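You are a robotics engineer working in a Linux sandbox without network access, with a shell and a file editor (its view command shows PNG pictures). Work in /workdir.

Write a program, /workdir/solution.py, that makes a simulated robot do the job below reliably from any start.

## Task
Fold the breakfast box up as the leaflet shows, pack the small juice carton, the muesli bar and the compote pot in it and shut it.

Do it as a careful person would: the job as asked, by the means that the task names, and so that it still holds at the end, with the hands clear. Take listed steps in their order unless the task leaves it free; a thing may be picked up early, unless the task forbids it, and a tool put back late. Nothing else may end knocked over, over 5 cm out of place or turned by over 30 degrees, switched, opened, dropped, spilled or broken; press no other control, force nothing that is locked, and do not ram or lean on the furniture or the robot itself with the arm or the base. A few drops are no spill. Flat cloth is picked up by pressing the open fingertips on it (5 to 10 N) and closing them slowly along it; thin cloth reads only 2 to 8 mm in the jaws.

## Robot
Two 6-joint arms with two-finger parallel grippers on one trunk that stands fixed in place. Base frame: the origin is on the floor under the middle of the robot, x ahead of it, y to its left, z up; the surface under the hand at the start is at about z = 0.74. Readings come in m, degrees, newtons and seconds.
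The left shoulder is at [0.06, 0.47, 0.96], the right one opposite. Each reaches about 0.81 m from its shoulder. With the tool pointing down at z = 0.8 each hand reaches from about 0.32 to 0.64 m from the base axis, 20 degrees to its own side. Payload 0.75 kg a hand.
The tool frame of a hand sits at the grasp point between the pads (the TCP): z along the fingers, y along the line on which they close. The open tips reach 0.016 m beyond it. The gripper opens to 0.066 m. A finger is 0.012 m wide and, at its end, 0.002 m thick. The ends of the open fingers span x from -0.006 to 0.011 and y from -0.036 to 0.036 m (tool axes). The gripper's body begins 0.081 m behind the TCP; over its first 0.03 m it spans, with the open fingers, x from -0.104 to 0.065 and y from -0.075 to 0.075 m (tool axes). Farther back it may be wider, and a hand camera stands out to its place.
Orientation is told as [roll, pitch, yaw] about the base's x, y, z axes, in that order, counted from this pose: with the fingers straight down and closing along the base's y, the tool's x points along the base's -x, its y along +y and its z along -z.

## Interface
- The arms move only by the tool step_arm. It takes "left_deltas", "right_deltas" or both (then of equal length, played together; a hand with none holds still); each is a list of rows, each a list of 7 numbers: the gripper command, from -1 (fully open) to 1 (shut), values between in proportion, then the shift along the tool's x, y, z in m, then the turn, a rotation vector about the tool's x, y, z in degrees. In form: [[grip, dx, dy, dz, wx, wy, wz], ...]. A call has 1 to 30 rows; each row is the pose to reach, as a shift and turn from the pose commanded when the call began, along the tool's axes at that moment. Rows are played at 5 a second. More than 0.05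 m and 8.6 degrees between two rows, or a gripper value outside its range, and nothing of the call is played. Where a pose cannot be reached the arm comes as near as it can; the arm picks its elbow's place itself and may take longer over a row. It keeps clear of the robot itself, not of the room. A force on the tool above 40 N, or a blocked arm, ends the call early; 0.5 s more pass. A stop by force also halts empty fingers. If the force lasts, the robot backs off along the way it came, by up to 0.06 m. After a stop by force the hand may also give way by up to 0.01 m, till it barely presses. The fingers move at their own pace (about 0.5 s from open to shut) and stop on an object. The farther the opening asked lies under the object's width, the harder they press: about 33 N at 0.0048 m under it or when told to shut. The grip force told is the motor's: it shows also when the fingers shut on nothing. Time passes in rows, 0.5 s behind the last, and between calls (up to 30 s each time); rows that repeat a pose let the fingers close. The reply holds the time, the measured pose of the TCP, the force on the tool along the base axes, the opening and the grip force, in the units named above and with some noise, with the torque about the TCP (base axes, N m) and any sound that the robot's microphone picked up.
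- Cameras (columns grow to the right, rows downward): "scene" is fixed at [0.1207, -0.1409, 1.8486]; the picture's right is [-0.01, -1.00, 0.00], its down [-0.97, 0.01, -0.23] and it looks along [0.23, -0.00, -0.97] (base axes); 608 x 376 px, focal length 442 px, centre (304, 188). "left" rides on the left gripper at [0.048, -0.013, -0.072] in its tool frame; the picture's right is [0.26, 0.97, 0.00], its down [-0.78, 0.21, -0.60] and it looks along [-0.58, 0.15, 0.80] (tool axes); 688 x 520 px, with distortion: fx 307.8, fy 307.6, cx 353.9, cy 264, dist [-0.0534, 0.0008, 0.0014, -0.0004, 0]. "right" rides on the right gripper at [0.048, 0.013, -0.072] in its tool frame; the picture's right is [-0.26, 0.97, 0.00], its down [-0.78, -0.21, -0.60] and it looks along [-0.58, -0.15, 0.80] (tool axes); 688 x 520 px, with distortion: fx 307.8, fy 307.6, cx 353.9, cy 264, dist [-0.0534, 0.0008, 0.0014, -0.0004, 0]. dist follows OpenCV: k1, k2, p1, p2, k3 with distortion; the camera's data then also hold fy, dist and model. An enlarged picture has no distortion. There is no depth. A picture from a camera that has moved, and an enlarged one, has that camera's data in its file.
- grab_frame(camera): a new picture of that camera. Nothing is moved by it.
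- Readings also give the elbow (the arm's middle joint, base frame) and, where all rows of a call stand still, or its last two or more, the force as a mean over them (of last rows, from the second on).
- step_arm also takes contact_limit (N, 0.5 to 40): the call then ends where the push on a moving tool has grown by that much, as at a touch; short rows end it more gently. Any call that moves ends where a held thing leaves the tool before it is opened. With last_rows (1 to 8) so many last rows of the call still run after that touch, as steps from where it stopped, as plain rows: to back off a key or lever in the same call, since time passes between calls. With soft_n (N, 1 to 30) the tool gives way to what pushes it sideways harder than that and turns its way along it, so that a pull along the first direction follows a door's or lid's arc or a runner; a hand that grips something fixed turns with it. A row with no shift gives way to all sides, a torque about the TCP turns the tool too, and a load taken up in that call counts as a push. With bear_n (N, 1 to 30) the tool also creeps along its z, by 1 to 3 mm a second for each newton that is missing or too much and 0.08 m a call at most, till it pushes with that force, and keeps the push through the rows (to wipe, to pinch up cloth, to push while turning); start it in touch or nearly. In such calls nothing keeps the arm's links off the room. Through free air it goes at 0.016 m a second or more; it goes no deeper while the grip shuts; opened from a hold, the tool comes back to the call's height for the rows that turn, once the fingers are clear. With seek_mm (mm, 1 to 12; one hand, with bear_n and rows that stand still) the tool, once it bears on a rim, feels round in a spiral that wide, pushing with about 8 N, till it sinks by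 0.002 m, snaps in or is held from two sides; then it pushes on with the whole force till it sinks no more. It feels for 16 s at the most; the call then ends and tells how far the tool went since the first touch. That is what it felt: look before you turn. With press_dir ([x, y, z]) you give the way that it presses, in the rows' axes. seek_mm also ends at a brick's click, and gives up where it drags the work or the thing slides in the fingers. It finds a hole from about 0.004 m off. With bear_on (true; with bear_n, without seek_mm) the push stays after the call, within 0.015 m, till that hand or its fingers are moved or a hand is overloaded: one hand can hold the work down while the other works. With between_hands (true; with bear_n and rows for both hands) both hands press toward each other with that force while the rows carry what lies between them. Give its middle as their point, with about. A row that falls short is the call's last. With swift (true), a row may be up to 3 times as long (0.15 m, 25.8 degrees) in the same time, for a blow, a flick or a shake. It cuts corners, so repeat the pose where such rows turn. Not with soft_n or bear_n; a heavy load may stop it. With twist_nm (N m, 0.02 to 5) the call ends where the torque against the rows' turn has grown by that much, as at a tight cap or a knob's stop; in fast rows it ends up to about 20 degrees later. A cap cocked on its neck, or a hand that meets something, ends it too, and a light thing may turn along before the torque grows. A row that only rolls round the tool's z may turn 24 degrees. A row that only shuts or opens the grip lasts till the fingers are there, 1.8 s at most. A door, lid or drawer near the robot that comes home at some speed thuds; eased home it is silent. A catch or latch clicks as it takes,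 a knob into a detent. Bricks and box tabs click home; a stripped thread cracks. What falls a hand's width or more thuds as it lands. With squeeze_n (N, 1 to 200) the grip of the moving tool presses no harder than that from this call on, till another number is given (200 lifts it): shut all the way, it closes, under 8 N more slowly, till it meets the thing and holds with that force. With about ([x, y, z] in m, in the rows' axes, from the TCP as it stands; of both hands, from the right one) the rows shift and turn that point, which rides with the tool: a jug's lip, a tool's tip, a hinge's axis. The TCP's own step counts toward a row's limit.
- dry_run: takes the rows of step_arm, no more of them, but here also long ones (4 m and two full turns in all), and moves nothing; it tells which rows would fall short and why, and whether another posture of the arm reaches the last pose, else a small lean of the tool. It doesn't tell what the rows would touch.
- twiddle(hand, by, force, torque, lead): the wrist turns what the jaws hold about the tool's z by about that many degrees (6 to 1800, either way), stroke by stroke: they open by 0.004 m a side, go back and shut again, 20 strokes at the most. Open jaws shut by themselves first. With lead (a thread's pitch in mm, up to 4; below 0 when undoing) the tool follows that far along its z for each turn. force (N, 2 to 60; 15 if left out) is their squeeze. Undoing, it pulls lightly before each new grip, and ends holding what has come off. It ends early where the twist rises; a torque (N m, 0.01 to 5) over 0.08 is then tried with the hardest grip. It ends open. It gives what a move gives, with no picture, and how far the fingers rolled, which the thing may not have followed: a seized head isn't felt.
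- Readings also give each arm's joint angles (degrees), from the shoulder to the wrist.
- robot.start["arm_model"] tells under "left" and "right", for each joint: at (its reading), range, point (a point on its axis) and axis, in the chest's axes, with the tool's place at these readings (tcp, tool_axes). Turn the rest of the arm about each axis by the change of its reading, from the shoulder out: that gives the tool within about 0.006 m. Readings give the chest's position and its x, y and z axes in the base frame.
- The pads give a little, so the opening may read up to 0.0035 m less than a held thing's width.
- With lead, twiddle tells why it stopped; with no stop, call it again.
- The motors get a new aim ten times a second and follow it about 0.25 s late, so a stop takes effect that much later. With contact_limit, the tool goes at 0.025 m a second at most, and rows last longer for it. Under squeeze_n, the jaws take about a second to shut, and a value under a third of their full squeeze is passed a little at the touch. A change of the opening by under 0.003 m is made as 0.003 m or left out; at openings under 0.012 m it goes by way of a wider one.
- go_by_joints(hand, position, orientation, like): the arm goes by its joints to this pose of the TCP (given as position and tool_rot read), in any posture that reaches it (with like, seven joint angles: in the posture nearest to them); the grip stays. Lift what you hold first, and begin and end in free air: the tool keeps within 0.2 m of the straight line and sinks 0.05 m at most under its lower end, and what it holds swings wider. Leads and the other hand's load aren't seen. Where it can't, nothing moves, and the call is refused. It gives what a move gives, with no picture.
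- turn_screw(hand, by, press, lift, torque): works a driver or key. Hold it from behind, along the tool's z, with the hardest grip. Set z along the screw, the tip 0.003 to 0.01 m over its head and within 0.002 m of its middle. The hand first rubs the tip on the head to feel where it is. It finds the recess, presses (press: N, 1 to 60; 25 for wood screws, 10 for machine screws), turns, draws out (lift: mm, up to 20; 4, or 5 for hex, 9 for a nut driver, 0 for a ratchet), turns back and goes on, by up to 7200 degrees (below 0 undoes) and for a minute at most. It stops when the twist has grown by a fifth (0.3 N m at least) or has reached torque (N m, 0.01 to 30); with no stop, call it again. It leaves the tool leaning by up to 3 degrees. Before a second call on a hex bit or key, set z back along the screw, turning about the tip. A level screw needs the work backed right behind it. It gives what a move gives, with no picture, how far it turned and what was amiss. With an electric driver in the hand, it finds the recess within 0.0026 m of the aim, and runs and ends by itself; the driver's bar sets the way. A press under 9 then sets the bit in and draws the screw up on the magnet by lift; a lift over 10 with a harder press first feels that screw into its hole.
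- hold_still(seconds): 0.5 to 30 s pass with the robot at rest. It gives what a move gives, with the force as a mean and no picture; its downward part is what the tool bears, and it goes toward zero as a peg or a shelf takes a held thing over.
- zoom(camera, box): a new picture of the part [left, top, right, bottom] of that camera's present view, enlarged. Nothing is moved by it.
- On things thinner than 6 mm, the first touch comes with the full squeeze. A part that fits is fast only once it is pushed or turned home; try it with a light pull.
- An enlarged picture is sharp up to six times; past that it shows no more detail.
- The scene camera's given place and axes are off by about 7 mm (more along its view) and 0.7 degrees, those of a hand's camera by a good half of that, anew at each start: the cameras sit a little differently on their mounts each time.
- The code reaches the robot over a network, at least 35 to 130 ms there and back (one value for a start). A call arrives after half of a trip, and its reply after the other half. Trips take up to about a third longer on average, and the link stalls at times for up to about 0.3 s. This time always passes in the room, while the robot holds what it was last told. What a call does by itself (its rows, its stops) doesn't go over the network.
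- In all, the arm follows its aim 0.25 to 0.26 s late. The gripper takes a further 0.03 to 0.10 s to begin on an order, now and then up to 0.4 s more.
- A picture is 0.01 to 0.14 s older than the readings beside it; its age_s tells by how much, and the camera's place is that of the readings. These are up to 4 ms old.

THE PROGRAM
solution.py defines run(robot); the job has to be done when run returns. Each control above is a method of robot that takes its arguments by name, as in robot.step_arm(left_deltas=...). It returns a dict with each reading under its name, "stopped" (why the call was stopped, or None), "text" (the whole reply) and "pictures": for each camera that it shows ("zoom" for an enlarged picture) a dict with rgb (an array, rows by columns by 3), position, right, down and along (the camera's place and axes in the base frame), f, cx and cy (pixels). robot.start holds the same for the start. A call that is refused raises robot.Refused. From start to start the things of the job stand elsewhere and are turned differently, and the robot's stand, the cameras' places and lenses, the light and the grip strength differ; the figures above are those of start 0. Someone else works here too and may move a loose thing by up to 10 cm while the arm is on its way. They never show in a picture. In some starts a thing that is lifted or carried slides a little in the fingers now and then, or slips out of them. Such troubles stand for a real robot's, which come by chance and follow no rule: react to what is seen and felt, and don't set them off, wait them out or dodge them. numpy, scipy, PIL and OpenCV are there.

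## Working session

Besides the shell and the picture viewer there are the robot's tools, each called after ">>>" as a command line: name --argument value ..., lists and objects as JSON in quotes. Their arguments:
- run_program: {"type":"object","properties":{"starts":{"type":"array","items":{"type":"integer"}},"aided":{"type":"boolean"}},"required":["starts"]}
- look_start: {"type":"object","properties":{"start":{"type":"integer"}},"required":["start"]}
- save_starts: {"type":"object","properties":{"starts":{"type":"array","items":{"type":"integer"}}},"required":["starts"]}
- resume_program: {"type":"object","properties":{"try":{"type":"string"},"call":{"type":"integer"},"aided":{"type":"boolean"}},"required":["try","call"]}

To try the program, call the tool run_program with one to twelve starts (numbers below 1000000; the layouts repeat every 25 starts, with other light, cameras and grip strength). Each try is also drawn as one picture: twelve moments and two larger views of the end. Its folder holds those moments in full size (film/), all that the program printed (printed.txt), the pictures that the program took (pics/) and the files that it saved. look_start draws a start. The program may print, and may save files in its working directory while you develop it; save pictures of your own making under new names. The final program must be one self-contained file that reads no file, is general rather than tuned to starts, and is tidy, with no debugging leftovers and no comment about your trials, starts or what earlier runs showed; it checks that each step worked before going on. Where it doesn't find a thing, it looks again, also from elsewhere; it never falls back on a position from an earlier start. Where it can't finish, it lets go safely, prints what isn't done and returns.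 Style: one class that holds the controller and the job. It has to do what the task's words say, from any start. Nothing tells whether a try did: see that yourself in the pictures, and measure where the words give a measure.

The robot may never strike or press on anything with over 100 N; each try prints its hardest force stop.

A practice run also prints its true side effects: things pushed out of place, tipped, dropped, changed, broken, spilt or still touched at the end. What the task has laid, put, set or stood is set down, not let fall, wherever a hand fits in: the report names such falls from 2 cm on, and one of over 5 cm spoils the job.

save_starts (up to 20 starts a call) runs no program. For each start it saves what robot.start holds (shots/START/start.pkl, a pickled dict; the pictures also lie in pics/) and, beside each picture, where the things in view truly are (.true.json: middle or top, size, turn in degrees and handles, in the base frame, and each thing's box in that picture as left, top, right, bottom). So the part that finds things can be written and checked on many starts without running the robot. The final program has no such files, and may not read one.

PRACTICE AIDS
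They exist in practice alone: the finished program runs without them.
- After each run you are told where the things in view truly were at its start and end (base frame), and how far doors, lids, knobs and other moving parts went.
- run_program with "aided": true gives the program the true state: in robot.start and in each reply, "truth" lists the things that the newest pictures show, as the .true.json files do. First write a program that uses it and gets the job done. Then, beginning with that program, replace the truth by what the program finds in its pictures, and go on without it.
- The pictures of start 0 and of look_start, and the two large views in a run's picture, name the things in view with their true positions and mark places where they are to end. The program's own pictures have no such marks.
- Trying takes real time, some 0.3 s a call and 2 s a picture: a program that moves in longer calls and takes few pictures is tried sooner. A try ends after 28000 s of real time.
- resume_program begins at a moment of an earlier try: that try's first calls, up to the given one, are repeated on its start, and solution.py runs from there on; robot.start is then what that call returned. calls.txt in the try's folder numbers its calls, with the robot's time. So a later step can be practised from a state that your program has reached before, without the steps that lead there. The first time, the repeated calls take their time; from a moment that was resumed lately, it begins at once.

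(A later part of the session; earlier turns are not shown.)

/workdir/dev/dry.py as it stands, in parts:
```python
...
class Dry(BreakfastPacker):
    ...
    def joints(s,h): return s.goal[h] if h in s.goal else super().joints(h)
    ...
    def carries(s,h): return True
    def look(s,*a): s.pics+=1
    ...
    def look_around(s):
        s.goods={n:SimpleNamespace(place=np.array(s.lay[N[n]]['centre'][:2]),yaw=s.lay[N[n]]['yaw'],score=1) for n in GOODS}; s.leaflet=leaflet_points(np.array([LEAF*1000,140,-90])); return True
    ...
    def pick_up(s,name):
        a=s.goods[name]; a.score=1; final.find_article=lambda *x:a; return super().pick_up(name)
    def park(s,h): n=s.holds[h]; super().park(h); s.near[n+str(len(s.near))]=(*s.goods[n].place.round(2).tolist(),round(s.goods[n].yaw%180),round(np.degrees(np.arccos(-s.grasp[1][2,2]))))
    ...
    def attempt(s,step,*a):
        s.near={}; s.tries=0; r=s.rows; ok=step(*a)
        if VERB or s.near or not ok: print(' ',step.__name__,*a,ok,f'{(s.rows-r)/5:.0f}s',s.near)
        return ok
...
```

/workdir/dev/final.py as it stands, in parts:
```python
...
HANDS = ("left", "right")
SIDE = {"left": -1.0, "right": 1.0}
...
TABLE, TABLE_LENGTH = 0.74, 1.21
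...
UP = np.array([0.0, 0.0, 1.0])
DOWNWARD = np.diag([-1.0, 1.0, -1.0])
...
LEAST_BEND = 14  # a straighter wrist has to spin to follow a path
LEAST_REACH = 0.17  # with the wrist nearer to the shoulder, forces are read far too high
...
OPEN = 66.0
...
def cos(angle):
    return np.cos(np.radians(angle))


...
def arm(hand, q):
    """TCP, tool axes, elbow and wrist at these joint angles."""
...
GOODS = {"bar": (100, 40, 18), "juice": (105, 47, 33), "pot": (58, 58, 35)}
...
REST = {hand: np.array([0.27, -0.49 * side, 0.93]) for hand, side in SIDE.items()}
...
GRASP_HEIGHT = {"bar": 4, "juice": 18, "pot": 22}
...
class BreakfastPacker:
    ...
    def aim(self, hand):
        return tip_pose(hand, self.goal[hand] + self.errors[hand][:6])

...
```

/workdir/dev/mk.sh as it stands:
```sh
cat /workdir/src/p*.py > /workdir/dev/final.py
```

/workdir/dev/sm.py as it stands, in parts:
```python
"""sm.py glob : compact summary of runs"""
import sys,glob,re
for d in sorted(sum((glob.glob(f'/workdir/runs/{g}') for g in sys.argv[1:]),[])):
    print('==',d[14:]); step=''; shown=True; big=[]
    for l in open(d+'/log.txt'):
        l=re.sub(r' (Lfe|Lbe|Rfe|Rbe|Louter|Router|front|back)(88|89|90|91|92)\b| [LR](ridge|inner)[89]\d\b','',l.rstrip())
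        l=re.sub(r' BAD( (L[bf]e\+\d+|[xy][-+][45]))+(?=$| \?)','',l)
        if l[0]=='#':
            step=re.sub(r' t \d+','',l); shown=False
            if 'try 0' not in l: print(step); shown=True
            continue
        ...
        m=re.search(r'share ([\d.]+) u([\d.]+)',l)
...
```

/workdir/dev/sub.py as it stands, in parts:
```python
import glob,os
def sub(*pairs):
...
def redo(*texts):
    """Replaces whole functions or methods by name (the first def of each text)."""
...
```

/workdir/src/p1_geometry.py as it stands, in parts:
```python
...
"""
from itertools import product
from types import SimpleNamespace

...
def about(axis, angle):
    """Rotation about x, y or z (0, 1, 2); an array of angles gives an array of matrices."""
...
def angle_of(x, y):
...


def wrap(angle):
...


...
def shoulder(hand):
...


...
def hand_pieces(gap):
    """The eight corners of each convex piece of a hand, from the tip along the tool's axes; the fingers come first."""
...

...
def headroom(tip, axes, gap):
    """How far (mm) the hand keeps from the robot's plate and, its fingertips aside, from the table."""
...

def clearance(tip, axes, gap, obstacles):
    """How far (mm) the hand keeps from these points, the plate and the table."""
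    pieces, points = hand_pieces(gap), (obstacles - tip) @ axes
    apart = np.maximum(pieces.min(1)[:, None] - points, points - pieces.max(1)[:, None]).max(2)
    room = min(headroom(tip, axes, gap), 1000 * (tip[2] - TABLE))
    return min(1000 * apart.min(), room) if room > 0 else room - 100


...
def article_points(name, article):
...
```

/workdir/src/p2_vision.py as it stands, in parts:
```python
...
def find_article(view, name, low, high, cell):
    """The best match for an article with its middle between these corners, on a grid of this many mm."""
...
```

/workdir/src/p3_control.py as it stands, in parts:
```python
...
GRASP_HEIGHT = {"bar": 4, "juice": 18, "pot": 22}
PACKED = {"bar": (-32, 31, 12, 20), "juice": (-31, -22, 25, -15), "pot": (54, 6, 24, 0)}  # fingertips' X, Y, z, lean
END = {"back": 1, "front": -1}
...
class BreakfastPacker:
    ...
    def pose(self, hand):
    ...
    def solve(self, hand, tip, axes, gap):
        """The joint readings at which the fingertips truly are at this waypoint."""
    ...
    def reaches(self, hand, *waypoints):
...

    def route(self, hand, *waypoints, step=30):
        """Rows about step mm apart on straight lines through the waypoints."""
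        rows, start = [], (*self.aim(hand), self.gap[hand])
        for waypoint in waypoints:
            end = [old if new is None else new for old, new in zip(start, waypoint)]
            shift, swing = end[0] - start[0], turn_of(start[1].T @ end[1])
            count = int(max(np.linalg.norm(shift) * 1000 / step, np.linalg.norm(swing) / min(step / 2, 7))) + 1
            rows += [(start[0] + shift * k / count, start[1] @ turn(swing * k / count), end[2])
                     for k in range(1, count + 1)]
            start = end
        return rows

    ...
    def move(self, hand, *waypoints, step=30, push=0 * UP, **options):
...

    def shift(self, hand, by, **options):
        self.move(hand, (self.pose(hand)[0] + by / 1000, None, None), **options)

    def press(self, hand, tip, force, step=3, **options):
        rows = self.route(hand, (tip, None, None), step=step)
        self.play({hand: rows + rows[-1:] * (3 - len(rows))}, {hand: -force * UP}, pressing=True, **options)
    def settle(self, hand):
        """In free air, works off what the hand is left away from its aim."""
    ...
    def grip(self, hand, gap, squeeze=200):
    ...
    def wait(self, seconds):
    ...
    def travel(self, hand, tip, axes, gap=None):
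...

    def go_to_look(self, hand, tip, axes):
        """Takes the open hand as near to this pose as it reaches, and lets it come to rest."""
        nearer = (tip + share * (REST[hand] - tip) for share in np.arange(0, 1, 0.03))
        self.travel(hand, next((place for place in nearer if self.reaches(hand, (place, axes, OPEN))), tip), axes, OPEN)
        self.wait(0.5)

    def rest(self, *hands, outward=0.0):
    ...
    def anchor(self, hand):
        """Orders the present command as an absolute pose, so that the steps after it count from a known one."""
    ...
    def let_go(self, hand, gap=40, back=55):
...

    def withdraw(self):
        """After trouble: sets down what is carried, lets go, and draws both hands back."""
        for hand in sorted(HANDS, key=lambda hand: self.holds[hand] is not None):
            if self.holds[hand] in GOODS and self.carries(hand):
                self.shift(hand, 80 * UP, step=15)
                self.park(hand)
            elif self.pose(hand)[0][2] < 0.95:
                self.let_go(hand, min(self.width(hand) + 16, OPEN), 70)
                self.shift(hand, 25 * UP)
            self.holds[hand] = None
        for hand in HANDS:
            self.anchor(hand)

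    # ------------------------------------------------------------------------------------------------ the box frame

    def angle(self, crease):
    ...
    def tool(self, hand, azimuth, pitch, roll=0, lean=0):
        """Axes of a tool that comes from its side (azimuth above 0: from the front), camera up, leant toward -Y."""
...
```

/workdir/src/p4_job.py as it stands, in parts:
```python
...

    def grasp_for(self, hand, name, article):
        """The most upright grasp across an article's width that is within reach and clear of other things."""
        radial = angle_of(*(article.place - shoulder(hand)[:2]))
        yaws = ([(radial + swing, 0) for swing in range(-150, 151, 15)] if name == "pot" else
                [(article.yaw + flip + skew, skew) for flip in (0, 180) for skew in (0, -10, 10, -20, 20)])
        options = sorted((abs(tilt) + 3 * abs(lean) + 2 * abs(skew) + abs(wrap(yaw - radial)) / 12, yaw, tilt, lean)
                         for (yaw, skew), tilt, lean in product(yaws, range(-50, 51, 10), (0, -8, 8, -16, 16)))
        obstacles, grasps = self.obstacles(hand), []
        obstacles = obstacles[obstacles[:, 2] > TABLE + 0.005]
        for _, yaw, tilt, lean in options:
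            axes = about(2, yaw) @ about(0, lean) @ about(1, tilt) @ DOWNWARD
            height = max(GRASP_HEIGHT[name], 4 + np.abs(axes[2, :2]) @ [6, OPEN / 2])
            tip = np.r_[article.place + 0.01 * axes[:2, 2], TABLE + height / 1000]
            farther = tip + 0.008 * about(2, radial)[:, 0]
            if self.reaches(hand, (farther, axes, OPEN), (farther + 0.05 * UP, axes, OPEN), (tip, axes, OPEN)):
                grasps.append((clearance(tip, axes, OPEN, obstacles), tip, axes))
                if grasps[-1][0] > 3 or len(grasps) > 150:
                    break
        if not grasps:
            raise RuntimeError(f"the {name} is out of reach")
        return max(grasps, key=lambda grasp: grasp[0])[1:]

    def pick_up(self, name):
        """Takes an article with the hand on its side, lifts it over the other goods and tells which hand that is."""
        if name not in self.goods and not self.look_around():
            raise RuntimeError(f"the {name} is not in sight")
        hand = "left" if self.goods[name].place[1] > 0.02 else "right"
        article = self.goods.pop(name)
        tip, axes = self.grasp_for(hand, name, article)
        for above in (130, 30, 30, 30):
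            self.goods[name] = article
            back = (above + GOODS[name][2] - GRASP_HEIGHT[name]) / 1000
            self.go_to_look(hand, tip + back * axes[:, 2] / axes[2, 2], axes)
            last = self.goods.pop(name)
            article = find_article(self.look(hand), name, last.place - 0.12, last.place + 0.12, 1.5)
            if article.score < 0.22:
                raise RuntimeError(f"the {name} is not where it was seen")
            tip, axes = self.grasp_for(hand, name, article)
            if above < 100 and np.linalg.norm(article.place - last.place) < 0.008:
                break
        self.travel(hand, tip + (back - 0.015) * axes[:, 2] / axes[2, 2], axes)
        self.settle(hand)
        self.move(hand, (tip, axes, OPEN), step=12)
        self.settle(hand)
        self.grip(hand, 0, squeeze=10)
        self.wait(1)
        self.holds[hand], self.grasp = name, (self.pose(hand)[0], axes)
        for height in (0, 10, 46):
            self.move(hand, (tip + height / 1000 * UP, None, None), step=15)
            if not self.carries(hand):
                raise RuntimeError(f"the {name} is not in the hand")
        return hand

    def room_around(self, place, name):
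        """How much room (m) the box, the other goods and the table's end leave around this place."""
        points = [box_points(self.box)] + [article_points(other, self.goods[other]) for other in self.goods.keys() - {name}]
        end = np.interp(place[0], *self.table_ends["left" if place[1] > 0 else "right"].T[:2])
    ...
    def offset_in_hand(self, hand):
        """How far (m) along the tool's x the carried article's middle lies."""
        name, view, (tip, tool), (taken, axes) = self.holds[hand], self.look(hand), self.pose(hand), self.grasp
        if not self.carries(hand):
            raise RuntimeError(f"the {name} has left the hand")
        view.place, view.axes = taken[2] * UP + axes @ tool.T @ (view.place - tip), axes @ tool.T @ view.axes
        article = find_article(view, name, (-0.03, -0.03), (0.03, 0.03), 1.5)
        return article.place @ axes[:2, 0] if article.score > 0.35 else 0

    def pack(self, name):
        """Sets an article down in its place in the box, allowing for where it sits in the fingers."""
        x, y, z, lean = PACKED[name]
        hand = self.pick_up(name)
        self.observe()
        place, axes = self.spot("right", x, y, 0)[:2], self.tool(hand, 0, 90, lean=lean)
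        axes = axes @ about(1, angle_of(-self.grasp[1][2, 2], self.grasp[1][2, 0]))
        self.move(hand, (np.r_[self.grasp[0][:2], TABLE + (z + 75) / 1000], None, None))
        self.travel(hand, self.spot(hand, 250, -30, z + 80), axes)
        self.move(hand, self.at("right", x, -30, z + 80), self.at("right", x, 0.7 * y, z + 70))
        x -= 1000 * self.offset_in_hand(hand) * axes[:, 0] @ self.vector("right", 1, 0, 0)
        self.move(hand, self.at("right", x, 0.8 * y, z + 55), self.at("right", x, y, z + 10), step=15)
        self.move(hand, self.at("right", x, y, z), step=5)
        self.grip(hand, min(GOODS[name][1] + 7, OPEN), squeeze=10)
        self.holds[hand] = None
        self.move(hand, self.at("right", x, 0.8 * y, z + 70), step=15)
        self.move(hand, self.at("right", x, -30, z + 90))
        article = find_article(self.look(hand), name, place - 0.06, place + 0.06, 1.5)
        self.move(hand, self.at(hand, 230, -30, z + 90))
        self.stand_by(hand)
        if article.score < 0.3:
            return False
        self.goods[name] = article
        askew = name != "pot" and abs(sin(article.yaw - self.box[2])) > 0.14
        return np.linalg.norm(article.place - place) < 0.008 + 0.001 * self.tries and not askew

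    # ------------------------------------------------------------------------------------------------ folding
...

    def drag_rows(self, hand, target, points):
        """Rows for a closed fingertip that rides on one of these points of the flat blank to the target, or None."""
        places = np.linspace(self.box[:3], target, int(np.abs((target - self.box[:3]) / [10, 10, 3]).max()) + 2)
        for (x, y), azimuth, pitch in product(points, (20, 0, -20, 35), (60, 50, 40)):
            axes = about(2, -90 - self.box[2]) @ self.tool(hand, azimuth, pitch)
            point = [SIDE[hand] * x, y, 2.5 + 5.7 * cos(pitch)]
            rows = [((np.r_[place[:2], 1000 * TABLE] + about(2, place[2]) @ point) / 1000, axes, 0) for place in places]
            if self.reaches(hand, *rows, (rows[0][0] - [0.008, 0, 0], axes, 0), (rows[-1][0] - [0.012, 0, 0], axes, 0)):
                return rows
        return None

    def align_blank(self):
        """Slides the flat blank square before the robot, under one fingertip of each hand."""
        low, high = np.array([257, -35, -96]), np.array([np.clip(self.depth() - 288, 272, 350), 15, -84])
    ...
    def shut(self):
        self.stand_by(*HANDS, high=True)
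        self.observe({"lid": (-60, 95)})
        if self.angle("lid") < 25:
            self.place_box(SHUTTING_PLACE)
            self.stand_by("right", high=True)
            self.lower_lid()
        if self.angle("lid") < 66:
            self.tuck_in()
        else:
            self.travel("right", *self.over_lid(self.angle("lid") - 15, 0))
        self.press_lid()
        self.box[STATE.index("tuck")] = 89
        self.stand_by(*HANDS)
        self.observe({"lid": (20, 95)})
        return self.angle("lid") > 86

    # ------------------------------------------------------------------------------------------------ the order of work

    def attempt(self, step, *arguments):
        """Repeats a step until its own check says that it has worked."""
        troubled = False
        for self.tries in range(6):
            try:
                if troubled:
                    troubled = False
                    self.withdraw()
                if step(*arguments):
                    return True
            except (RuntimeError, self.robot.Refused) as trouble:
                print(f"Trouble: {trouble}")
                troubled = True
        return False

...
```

View /workdir/dev/a.png

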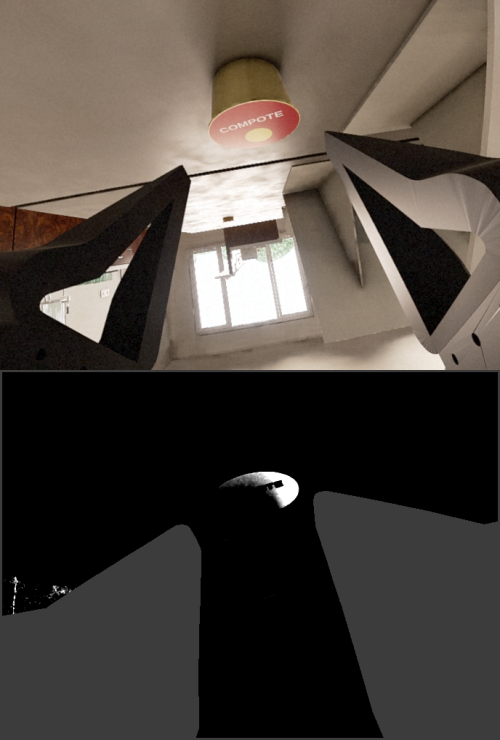

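```bash
cd /workdir/dev && python - <<'E'
from sub import *
redo('''    def reaches(self, hand, *waypoints, easily=True):
        """Whether the arm gets to these waypoints; easily, with room to spare in its joints."""
        try:
            postures = [self.solve(hand, *waypoint) for waypoint in waypoints]
        except RuntimeError:
            return False
        return not easily or all(q[4] > LEAST_BEND and max(abs(q[3]), abs(q[5])) < 165
                                 and np.linalg.norm((arm(hand, q)[3] - shoulder(hand))[:2]) > LEAST_REACH for q in postures)
''','''    def go_to_look(self, hand, tip, axes):
        """Takes the open hand as near to this pose as it reaches, and lets it come to rest."""
        self.travel(hand, self.within_reach(hand, tip, axes), axes, OPEN)
        self.wait(0.5)
''','''    def shift(self, hand, by, **options):
        """Moves the hand from where it truly is by this much (mm), as far as it reaches."""
        tip = self.within_reach(hand, self.pose(hand)[0] + by / 1000, self.aim(hand)[1], easily=False)
        self.move(hand, (tip, None, None), **options)
''','''    def withdraw(self):
        """After trouble: sets down what is carried, lets go, and draws both hands back as far as they can."""
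        for hand, _ in product(sorted(HANDS, key=lambda hand: self.holds[hand] is not None), range(2)):
            with suppress(RuntimeError, self.robot.Refused):
                if self.holds[hand] in GOODS and self.carries(hand):
                    self.shift(hand, np.clip(1000 * (TABLE + 0.1 - self.pose(hand)[0][2]), 0, 100) * UP, step=15)
                    self.park(hand)
                elif self.pose(hand)[0][2] < 0.95:
                    self.let_go(hand, min(self.width(hand) + 16, OPEN), 70)
                    self.shift(hand, 25 * UP)
                self.holds[hand] = None
                self.anchor(hand)
''','''    def attempt(self, step, *arguments):
        """Repeats a step until its own check says that it has worked."""
        for self.tries in range(6):
            try:
                if step(*arguments):
                    return True
            except (RuntimeError, self.robot.Refused) as trouble:
                print(f"Trouble: {trouble}")
                self.withdraw()
        return False
''','''    def drag_rows(self, hand, target, points):
        """Rows for a closed fingertip that rides on one of these points of the flat blank to the target, or None."""
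        places = np.linspace(self.box[:3], target, int(np.abs((target - self.box[:3]) / [10, 10, 3]).max()) + 2)
        goods = np.vstack([article_points(*article) for article in self.goods.items()])
        for (x, y), azimuth, pitch in product(points, (20, 0, -20, 35, -45), (60, 50, 40, 75)):
            axes = about(2, -90 - self.box[2]) @ self.tool(hand, azimuth, pitch)
            point = [SIDE[hand] * x, y, 2.5 + 5.7 * cos(pitch)]
            rows = [((np.r_[place[:2], 1000 * TABLE] + about(2, place[2]) @ point) / 1000, axes, 0) for place in places]
            if (self.reaches(hand, *rows, (rows[0][0] - [0.008, 0, 0], axes, 0), (rows[-1][0] - [0.012, 0, 0], axes, 0))
                    and min(distance_to(*row, goods) for row in rows) > 12):
                return rows
        return None
''','''def clearance(tip, axes, gap, obstacles):
    """How far (mm) the hand keeps from these points, the plate and the table."""
    room = min(headroom(tip, axes, gap), 1000 * (tip[2] - TABLE))
    return min(distance_to(tip, axes, gap, obstacles), room) if room > 0 else room - 100
''','''    def grasp_for(self, hand, name, article):
        """The most upright grasp across an article's width that is within reach and clear of other things."""
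        radial, width = angle_of(*(article.place - shoulder(hand)[:2])), GOODS[name][1]
        yaws = ([(radial + swing, 0) for swing in range(-150, 151, 15)] if name == "pot" else
                [(article.yaw + flip + skew, skew) for flip in (0, 180) for skew in (0, -10, 10, -20, 20)])
        options = sorted((abs(tilt) + 3 * abs(lean) + 2 * abs(skew) + abs(wrap(yaw - radial)) / 12, yaw, tilt, lean)
                         for (yaw, skew), tilt, lean in product(yaws, range(-50, 51, 10), (0, -8, 8, -16, 16)))
        obstacles, grasps = self.obstacles(hand), []
        obstacles = obstacles[obstacles[:, 2] > TABLE + 0.005]
        for _, yaw, tilt, lean in options:
            axes = about(2, yaw) @ about(0, lean) @ about(1, tilt) @ DOWNWARD
            height = max(GRASP_HEIGHT[name], 4 + np.abs(axes[2, :2]) @ [6, OPEN / 2])
            tip = np.r_[article.place + 0.01 * axes[:2, 2], TABLE + height / 1000]
            farther = tip + 0.008 * about(2, radial)[:, 0]
            if self.reaches(hand, (farther, axes, OPEN), (farther + 0.05 * UP, axes, OPEN), (tip, axes, OPEN)):
                narrow = min(width + 9, OPEN)
                rooms = [clearance(tip, axes, gap, obstacles) for gap in (width, narrow, OPEN)]
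                if min(rooms) > 3:
                    return tip, axes, OPEN
                grasps += [(min(rooms), tip, axes, OPEN), (min(rooms[:2]) - 2, tip, axes, narrow)]
                if len(grasps) > 300:
                    break
        if not grasps:
            raise RuntimeError(f"the {name} is out of reach")
        return max(grasps, key=lambda grasp: min(grasp[0], 2))[1:]
''','''    def pick_up(self, name):
        """Takes an article with the hand on its side, lifts it over the other goods and tells which hand that is."""
        if name not in self.goods and not self.look_around():
            raise RuntimeError(f"the {name} is not in sight")
        hand = "left" if self.goods[name].place[1] > 0.02 else "right"
        article = self.goods.pop(name)
        tip, axes, gap = self.grasp_for(hand, name, article)
        for above in (130, 30, 30, 30):
            self.goods[name] = article
            back = (above + GOODS[name][2] - GRASP_HEIGHT[name]) / 1000
            self.go_to_look(hand, tip + back * axes[:, 2] / axes[2, 2], axes)
            del self.goods[name]
            seen = find_article(self.look(hand), name, article.place - 0.12, article.place + 0.12, 1.5)
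            moved = np.linalg.norm(seen.place - article.place)
            if seen.score > 0.35:
                article = seen
                tip, axes, gap = self.grasp_for(hand, name, article)
            elif seen.score < 0.12 or moved > 0.02:
                raise RuntimeError(f"the {name} is not where it was seen")
            if above < 100 and moved < 0.008:
                break
        self.travel(hand, tip + (back - 0.015) * axes[:, 2] / axes[2, 2], axes, gap)
        self.settle(hand)
        self.move(hand, (tip, axes, gap), step=12)
        self.settle(hand)
        self.grip(hand, 0, squeeze=10)
        self.wait(1)
        self.holds[hand], self.grasp = name, (self.pose(hand)[0], axes)
        for height in (0, 10, 46):
            self.move(hand, (tip + height / 1000 * UP, None, None), step=15)
            if not self.carries(hand):
                raise RuntimeError(f"the {name} is not in the hand")
        return hand
''')
sub('''def clearance(tip, axes, gap, obstacles):''','''def distance_to(tip, axes, gap, points):
    """How far (mm) the hand keeps from these points."""
    pieces, points = hand_pieces(gap), (points - tip) @ axes
    return 1000 * np.maximum(pieces.min(1)[:, None] - points, points - pieces.max(1)[:, None]).max(2).min()


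def clearance(tip, axes, gap, obstacles):''',
'''    def route(self, hand, *waypoints, step=30):''','''    def within_reach(self, hand, tip, axes, easily=True):
        """The first place from this one toward the hand's rest that it reaches with these axes."""
        places = (tip + share * (REST[hand] - tip) for share in np.arange(0, 1, 0.02))
        return next((place for place in places if self.reaches(hand, (place, axes, self.gap[hand]), easily=easily)), tip)

    def route(self, hand, *waypoints, step=30):''',
'from itertools import product\n','from contextlib import suppress\nfrom itertools import product\n',
'"juice": (-31, -22, 25, -15)','"juice": (-33, -20, 25, -15)',
'''        return article.place @ axes[:2, 0] if article.score > 0.35 else 0
''','''        offset = article.place @ axes[:2, 0]
        return offset if article.score > (0.35 if abs(offset) > 0.006 else 0.7) else 0
''',
'''        return np.linalg.norm(article.place - place) < 0.008 + 0.001 * self.tries and not askew
''','''        return np.abs(article.place - place).max() < 0.01 + 0.001 * self.tries and not askew
''',
'''        return self.angle("lid") > 86
''','''        return self.angle("lid") > 85 - min(self.tries, 2)
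''')
redo('''    def withdraw(self):
        """After trouble: sets down what is carried, lets go, and draws both hands back as far as they can."""
        for hand in sorted(HANDS, key=lambda hand: self.holds[hand] is not None):
            for _ in range(3):
                with suppress(RuntimeError, self.robot.Refused):
                    if self.holds[hand] in GOODS and self.carries(hand):
                        self.shift(hand, 1000 * max(TABLE + 0.1 - self.pose(hand)[0][2], 0) * UP, step=15)
                        self.park(hand)
                    elif self.pose(hand)[0][2] < 0.95:
                        self.let_go(hand, min(self.width(hand) + 16, OPEN), 70)
                        self.shift(hand, 25 * UP)
                    self.holds[hand] = None
                    self.anchor(hand)
                    break
''')
E
(python dry.py 'range(0,13)' 5 0.6 > /tmp/d1 2>&1 & python dry.py 'range(13,25)' 5 0.6 > /tmp/d2 2>&1 & python dry.py '[4]' 99 0.6 > /tmp/d3 2>&1 ; wait); cat /tmp/d1 /tmp/d2 | grep -v "clear_goods\|calibrate" | cut -c1-200; tail -n 2 /tmp/d3 | cut -c1-200; cd ..; python dev/sm.py '078*' | grep '^   O\|==' | sed 's/front9[0-9] //; s/back9[0-9] //' | cut -c1-150
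```

```text
  align_blank True 21s {'rJ5 pin:1311': 12, 'rJ5 pin:1312': 13}
  align_blank True 22s {'lJ5 pin:1311': 13}
  align_blank False 20s {}
24 sim 128s pics 31 cpu 2; 
  shut True 51s {'lbox': 1}
4 sim 685s pics 122 cpu 15
== 078_start28
== 078_start39
== 078_start42
   O 23 (316,-3,-91) Rbe16 share 0.49 u5.2 err (2,1,1) BAD Rbe-13
== 078_start44
   O 14 (298,43,-53)  share 0.40 u1.8 err (6,-1,1) BAD x+6
   O 33 (359,-20,-90) share 0.32 u0.5 err (0,-1,-1)
   O 34 (359,-20,-90) share 0.32 u0.5 err (0,-1,-1)
   O 36 (360,-19,-90) lid-37 tuck63 Lwing103 Rwing102 share 0.46 u2.8 err (1,-2,0) BAD tuck+21 ?lid
   O 39 (360,-19,-90) lid-35 tuck63 Lwing103 Rwing102 share 0.51 u0.4 err (-1,-1,0) BAD tuck+21
   O 44 (360,-19,-90) lid-35 tuck63 Lwing103 Rbe87 Rwing102 share 0.47 u0.4 err (-1,1,0) BAD tuck+21
   O 49 (360,-19,-90) lid-35 tuck63 Lwing103 Rwing102 share 0.44 u0.4 err (-1,1,0) BAD tuck+21
   O 52 (360,-19,-90) lid-35 tuck63 Lwing90 Rwing90 share 0.44 u1.8 err (-2,-1,0) BAD tuck+20 ?lid
   O 54 (360,-19,-90) lid38 tuck63 Lwing90 Rbe87 Rwing90 share 0.29 u0.7 err (-2,4,0) BAD y+4 tuck+18
   O 55 (360,-19,-90) lid38 tuck63 Lwing90 Rbe87 Rwing90 share 0.35 u0.6 err (-1,1,0) BAD tuck+19
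== 078_start45
== 078_start46
   O 15 (332,-10,-92) Rbe14 share 0.53 u4.4 err (1,-1,1) BAD Rbe-14
== 078_start47
== 078_start49
   O 40 (391,-2,-90) share 0.43 u1.5 err (6,0,-1) BAD x+6
   O 48 (359,-26,-88) lid-35 tuck62 Lfe87 Lbe87 Lwing103 Rwing102 share 0.55 u0.4 err (2,4,0) BAD y+4 tuck+18
   O 53 (359,-26,-88) lid-35 tuck62 Lwing103 Rwing104 share 0.43 u0.4 err (1,2,0) BAD tuck+18
   O 58 (362,-26,-88) lid-35 tuck62 Lfe87 Lbe87 Lwing103 Rwing102 share 0.40 u0.4 err (1,2,0) BAD tuck+18
   O 61 (362,-26,-88) lid-34 tuck62 Lfe87 Lwing95 Rwing90 share 0.49 u1.9 err (2,3,0) BAD tuck+17 ?lid
   O 63 (362,-26,-88) lid38 tuck62 Lwing95 Rwing90 share 0.31 u0.7 err (2,2,0) BAD tuck+17
   O 64 (362,-26,-88) lid38 tuck62 Lwing95 Rwing90 share 0.31 u0.7 err (2,2,0) BAD tuck+17
   O 65 (362,-26,-88) lid38 tuck62 Lbe87 Lwing95 Rwing90 share 0.40 u0.6 err (2,3,0) BAD tuck+16
   O 66 (362,-26,-88) lid38 tuck62 Lbe87 Lwing95 Rwing90 share 0.41 u0.8 err (2,4,0) BAD y+4 tuck+48
== 078_start54
== 078_start56
   O 48 (364,-22,-91) lid-35 tuck64 Lwing103 Rwing101 share 0.14 u0.3 err (-12,9,1) BAD x-12 y+9
   O 49 (364,-22,-91) lid-36 tuck64 Lwing103 Rwing101 share 0.16 u0.3 err (20,39,-1) BAD x+20 y+39
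   O 50 (364,-22,-91) lid-36 tuck64 Lwing103 Rwing101 share 0.14 u0.3 err (18,38,1) BAD x+18 y+38
   O 51 (364,-22,-91) lid-36 tuck63 Lwing103 Rwing101 share 0.23 u0.5 err (21,36,2) BAD x+21 y+36
== 078_start59
== 078_start60
```

```bash
cd /workdir; cat solution.py; ls; wc -l src/*.py; cat dev/mk.sh
```

```text
import sys; sys.path.insert(0,'/workdir/dev')
import wrap
run = wrap.runner(max_tries=4)
dev
pics
runs
shots
solution.py
src
start0
  309 src/p1_geometry.py
  364 src/p2_vision.py
  439 src/p3_control.py
  675 src/p4_job.py
 1787 total
cat /workdir/src/p*.py > /workdir/dev/final.py
```

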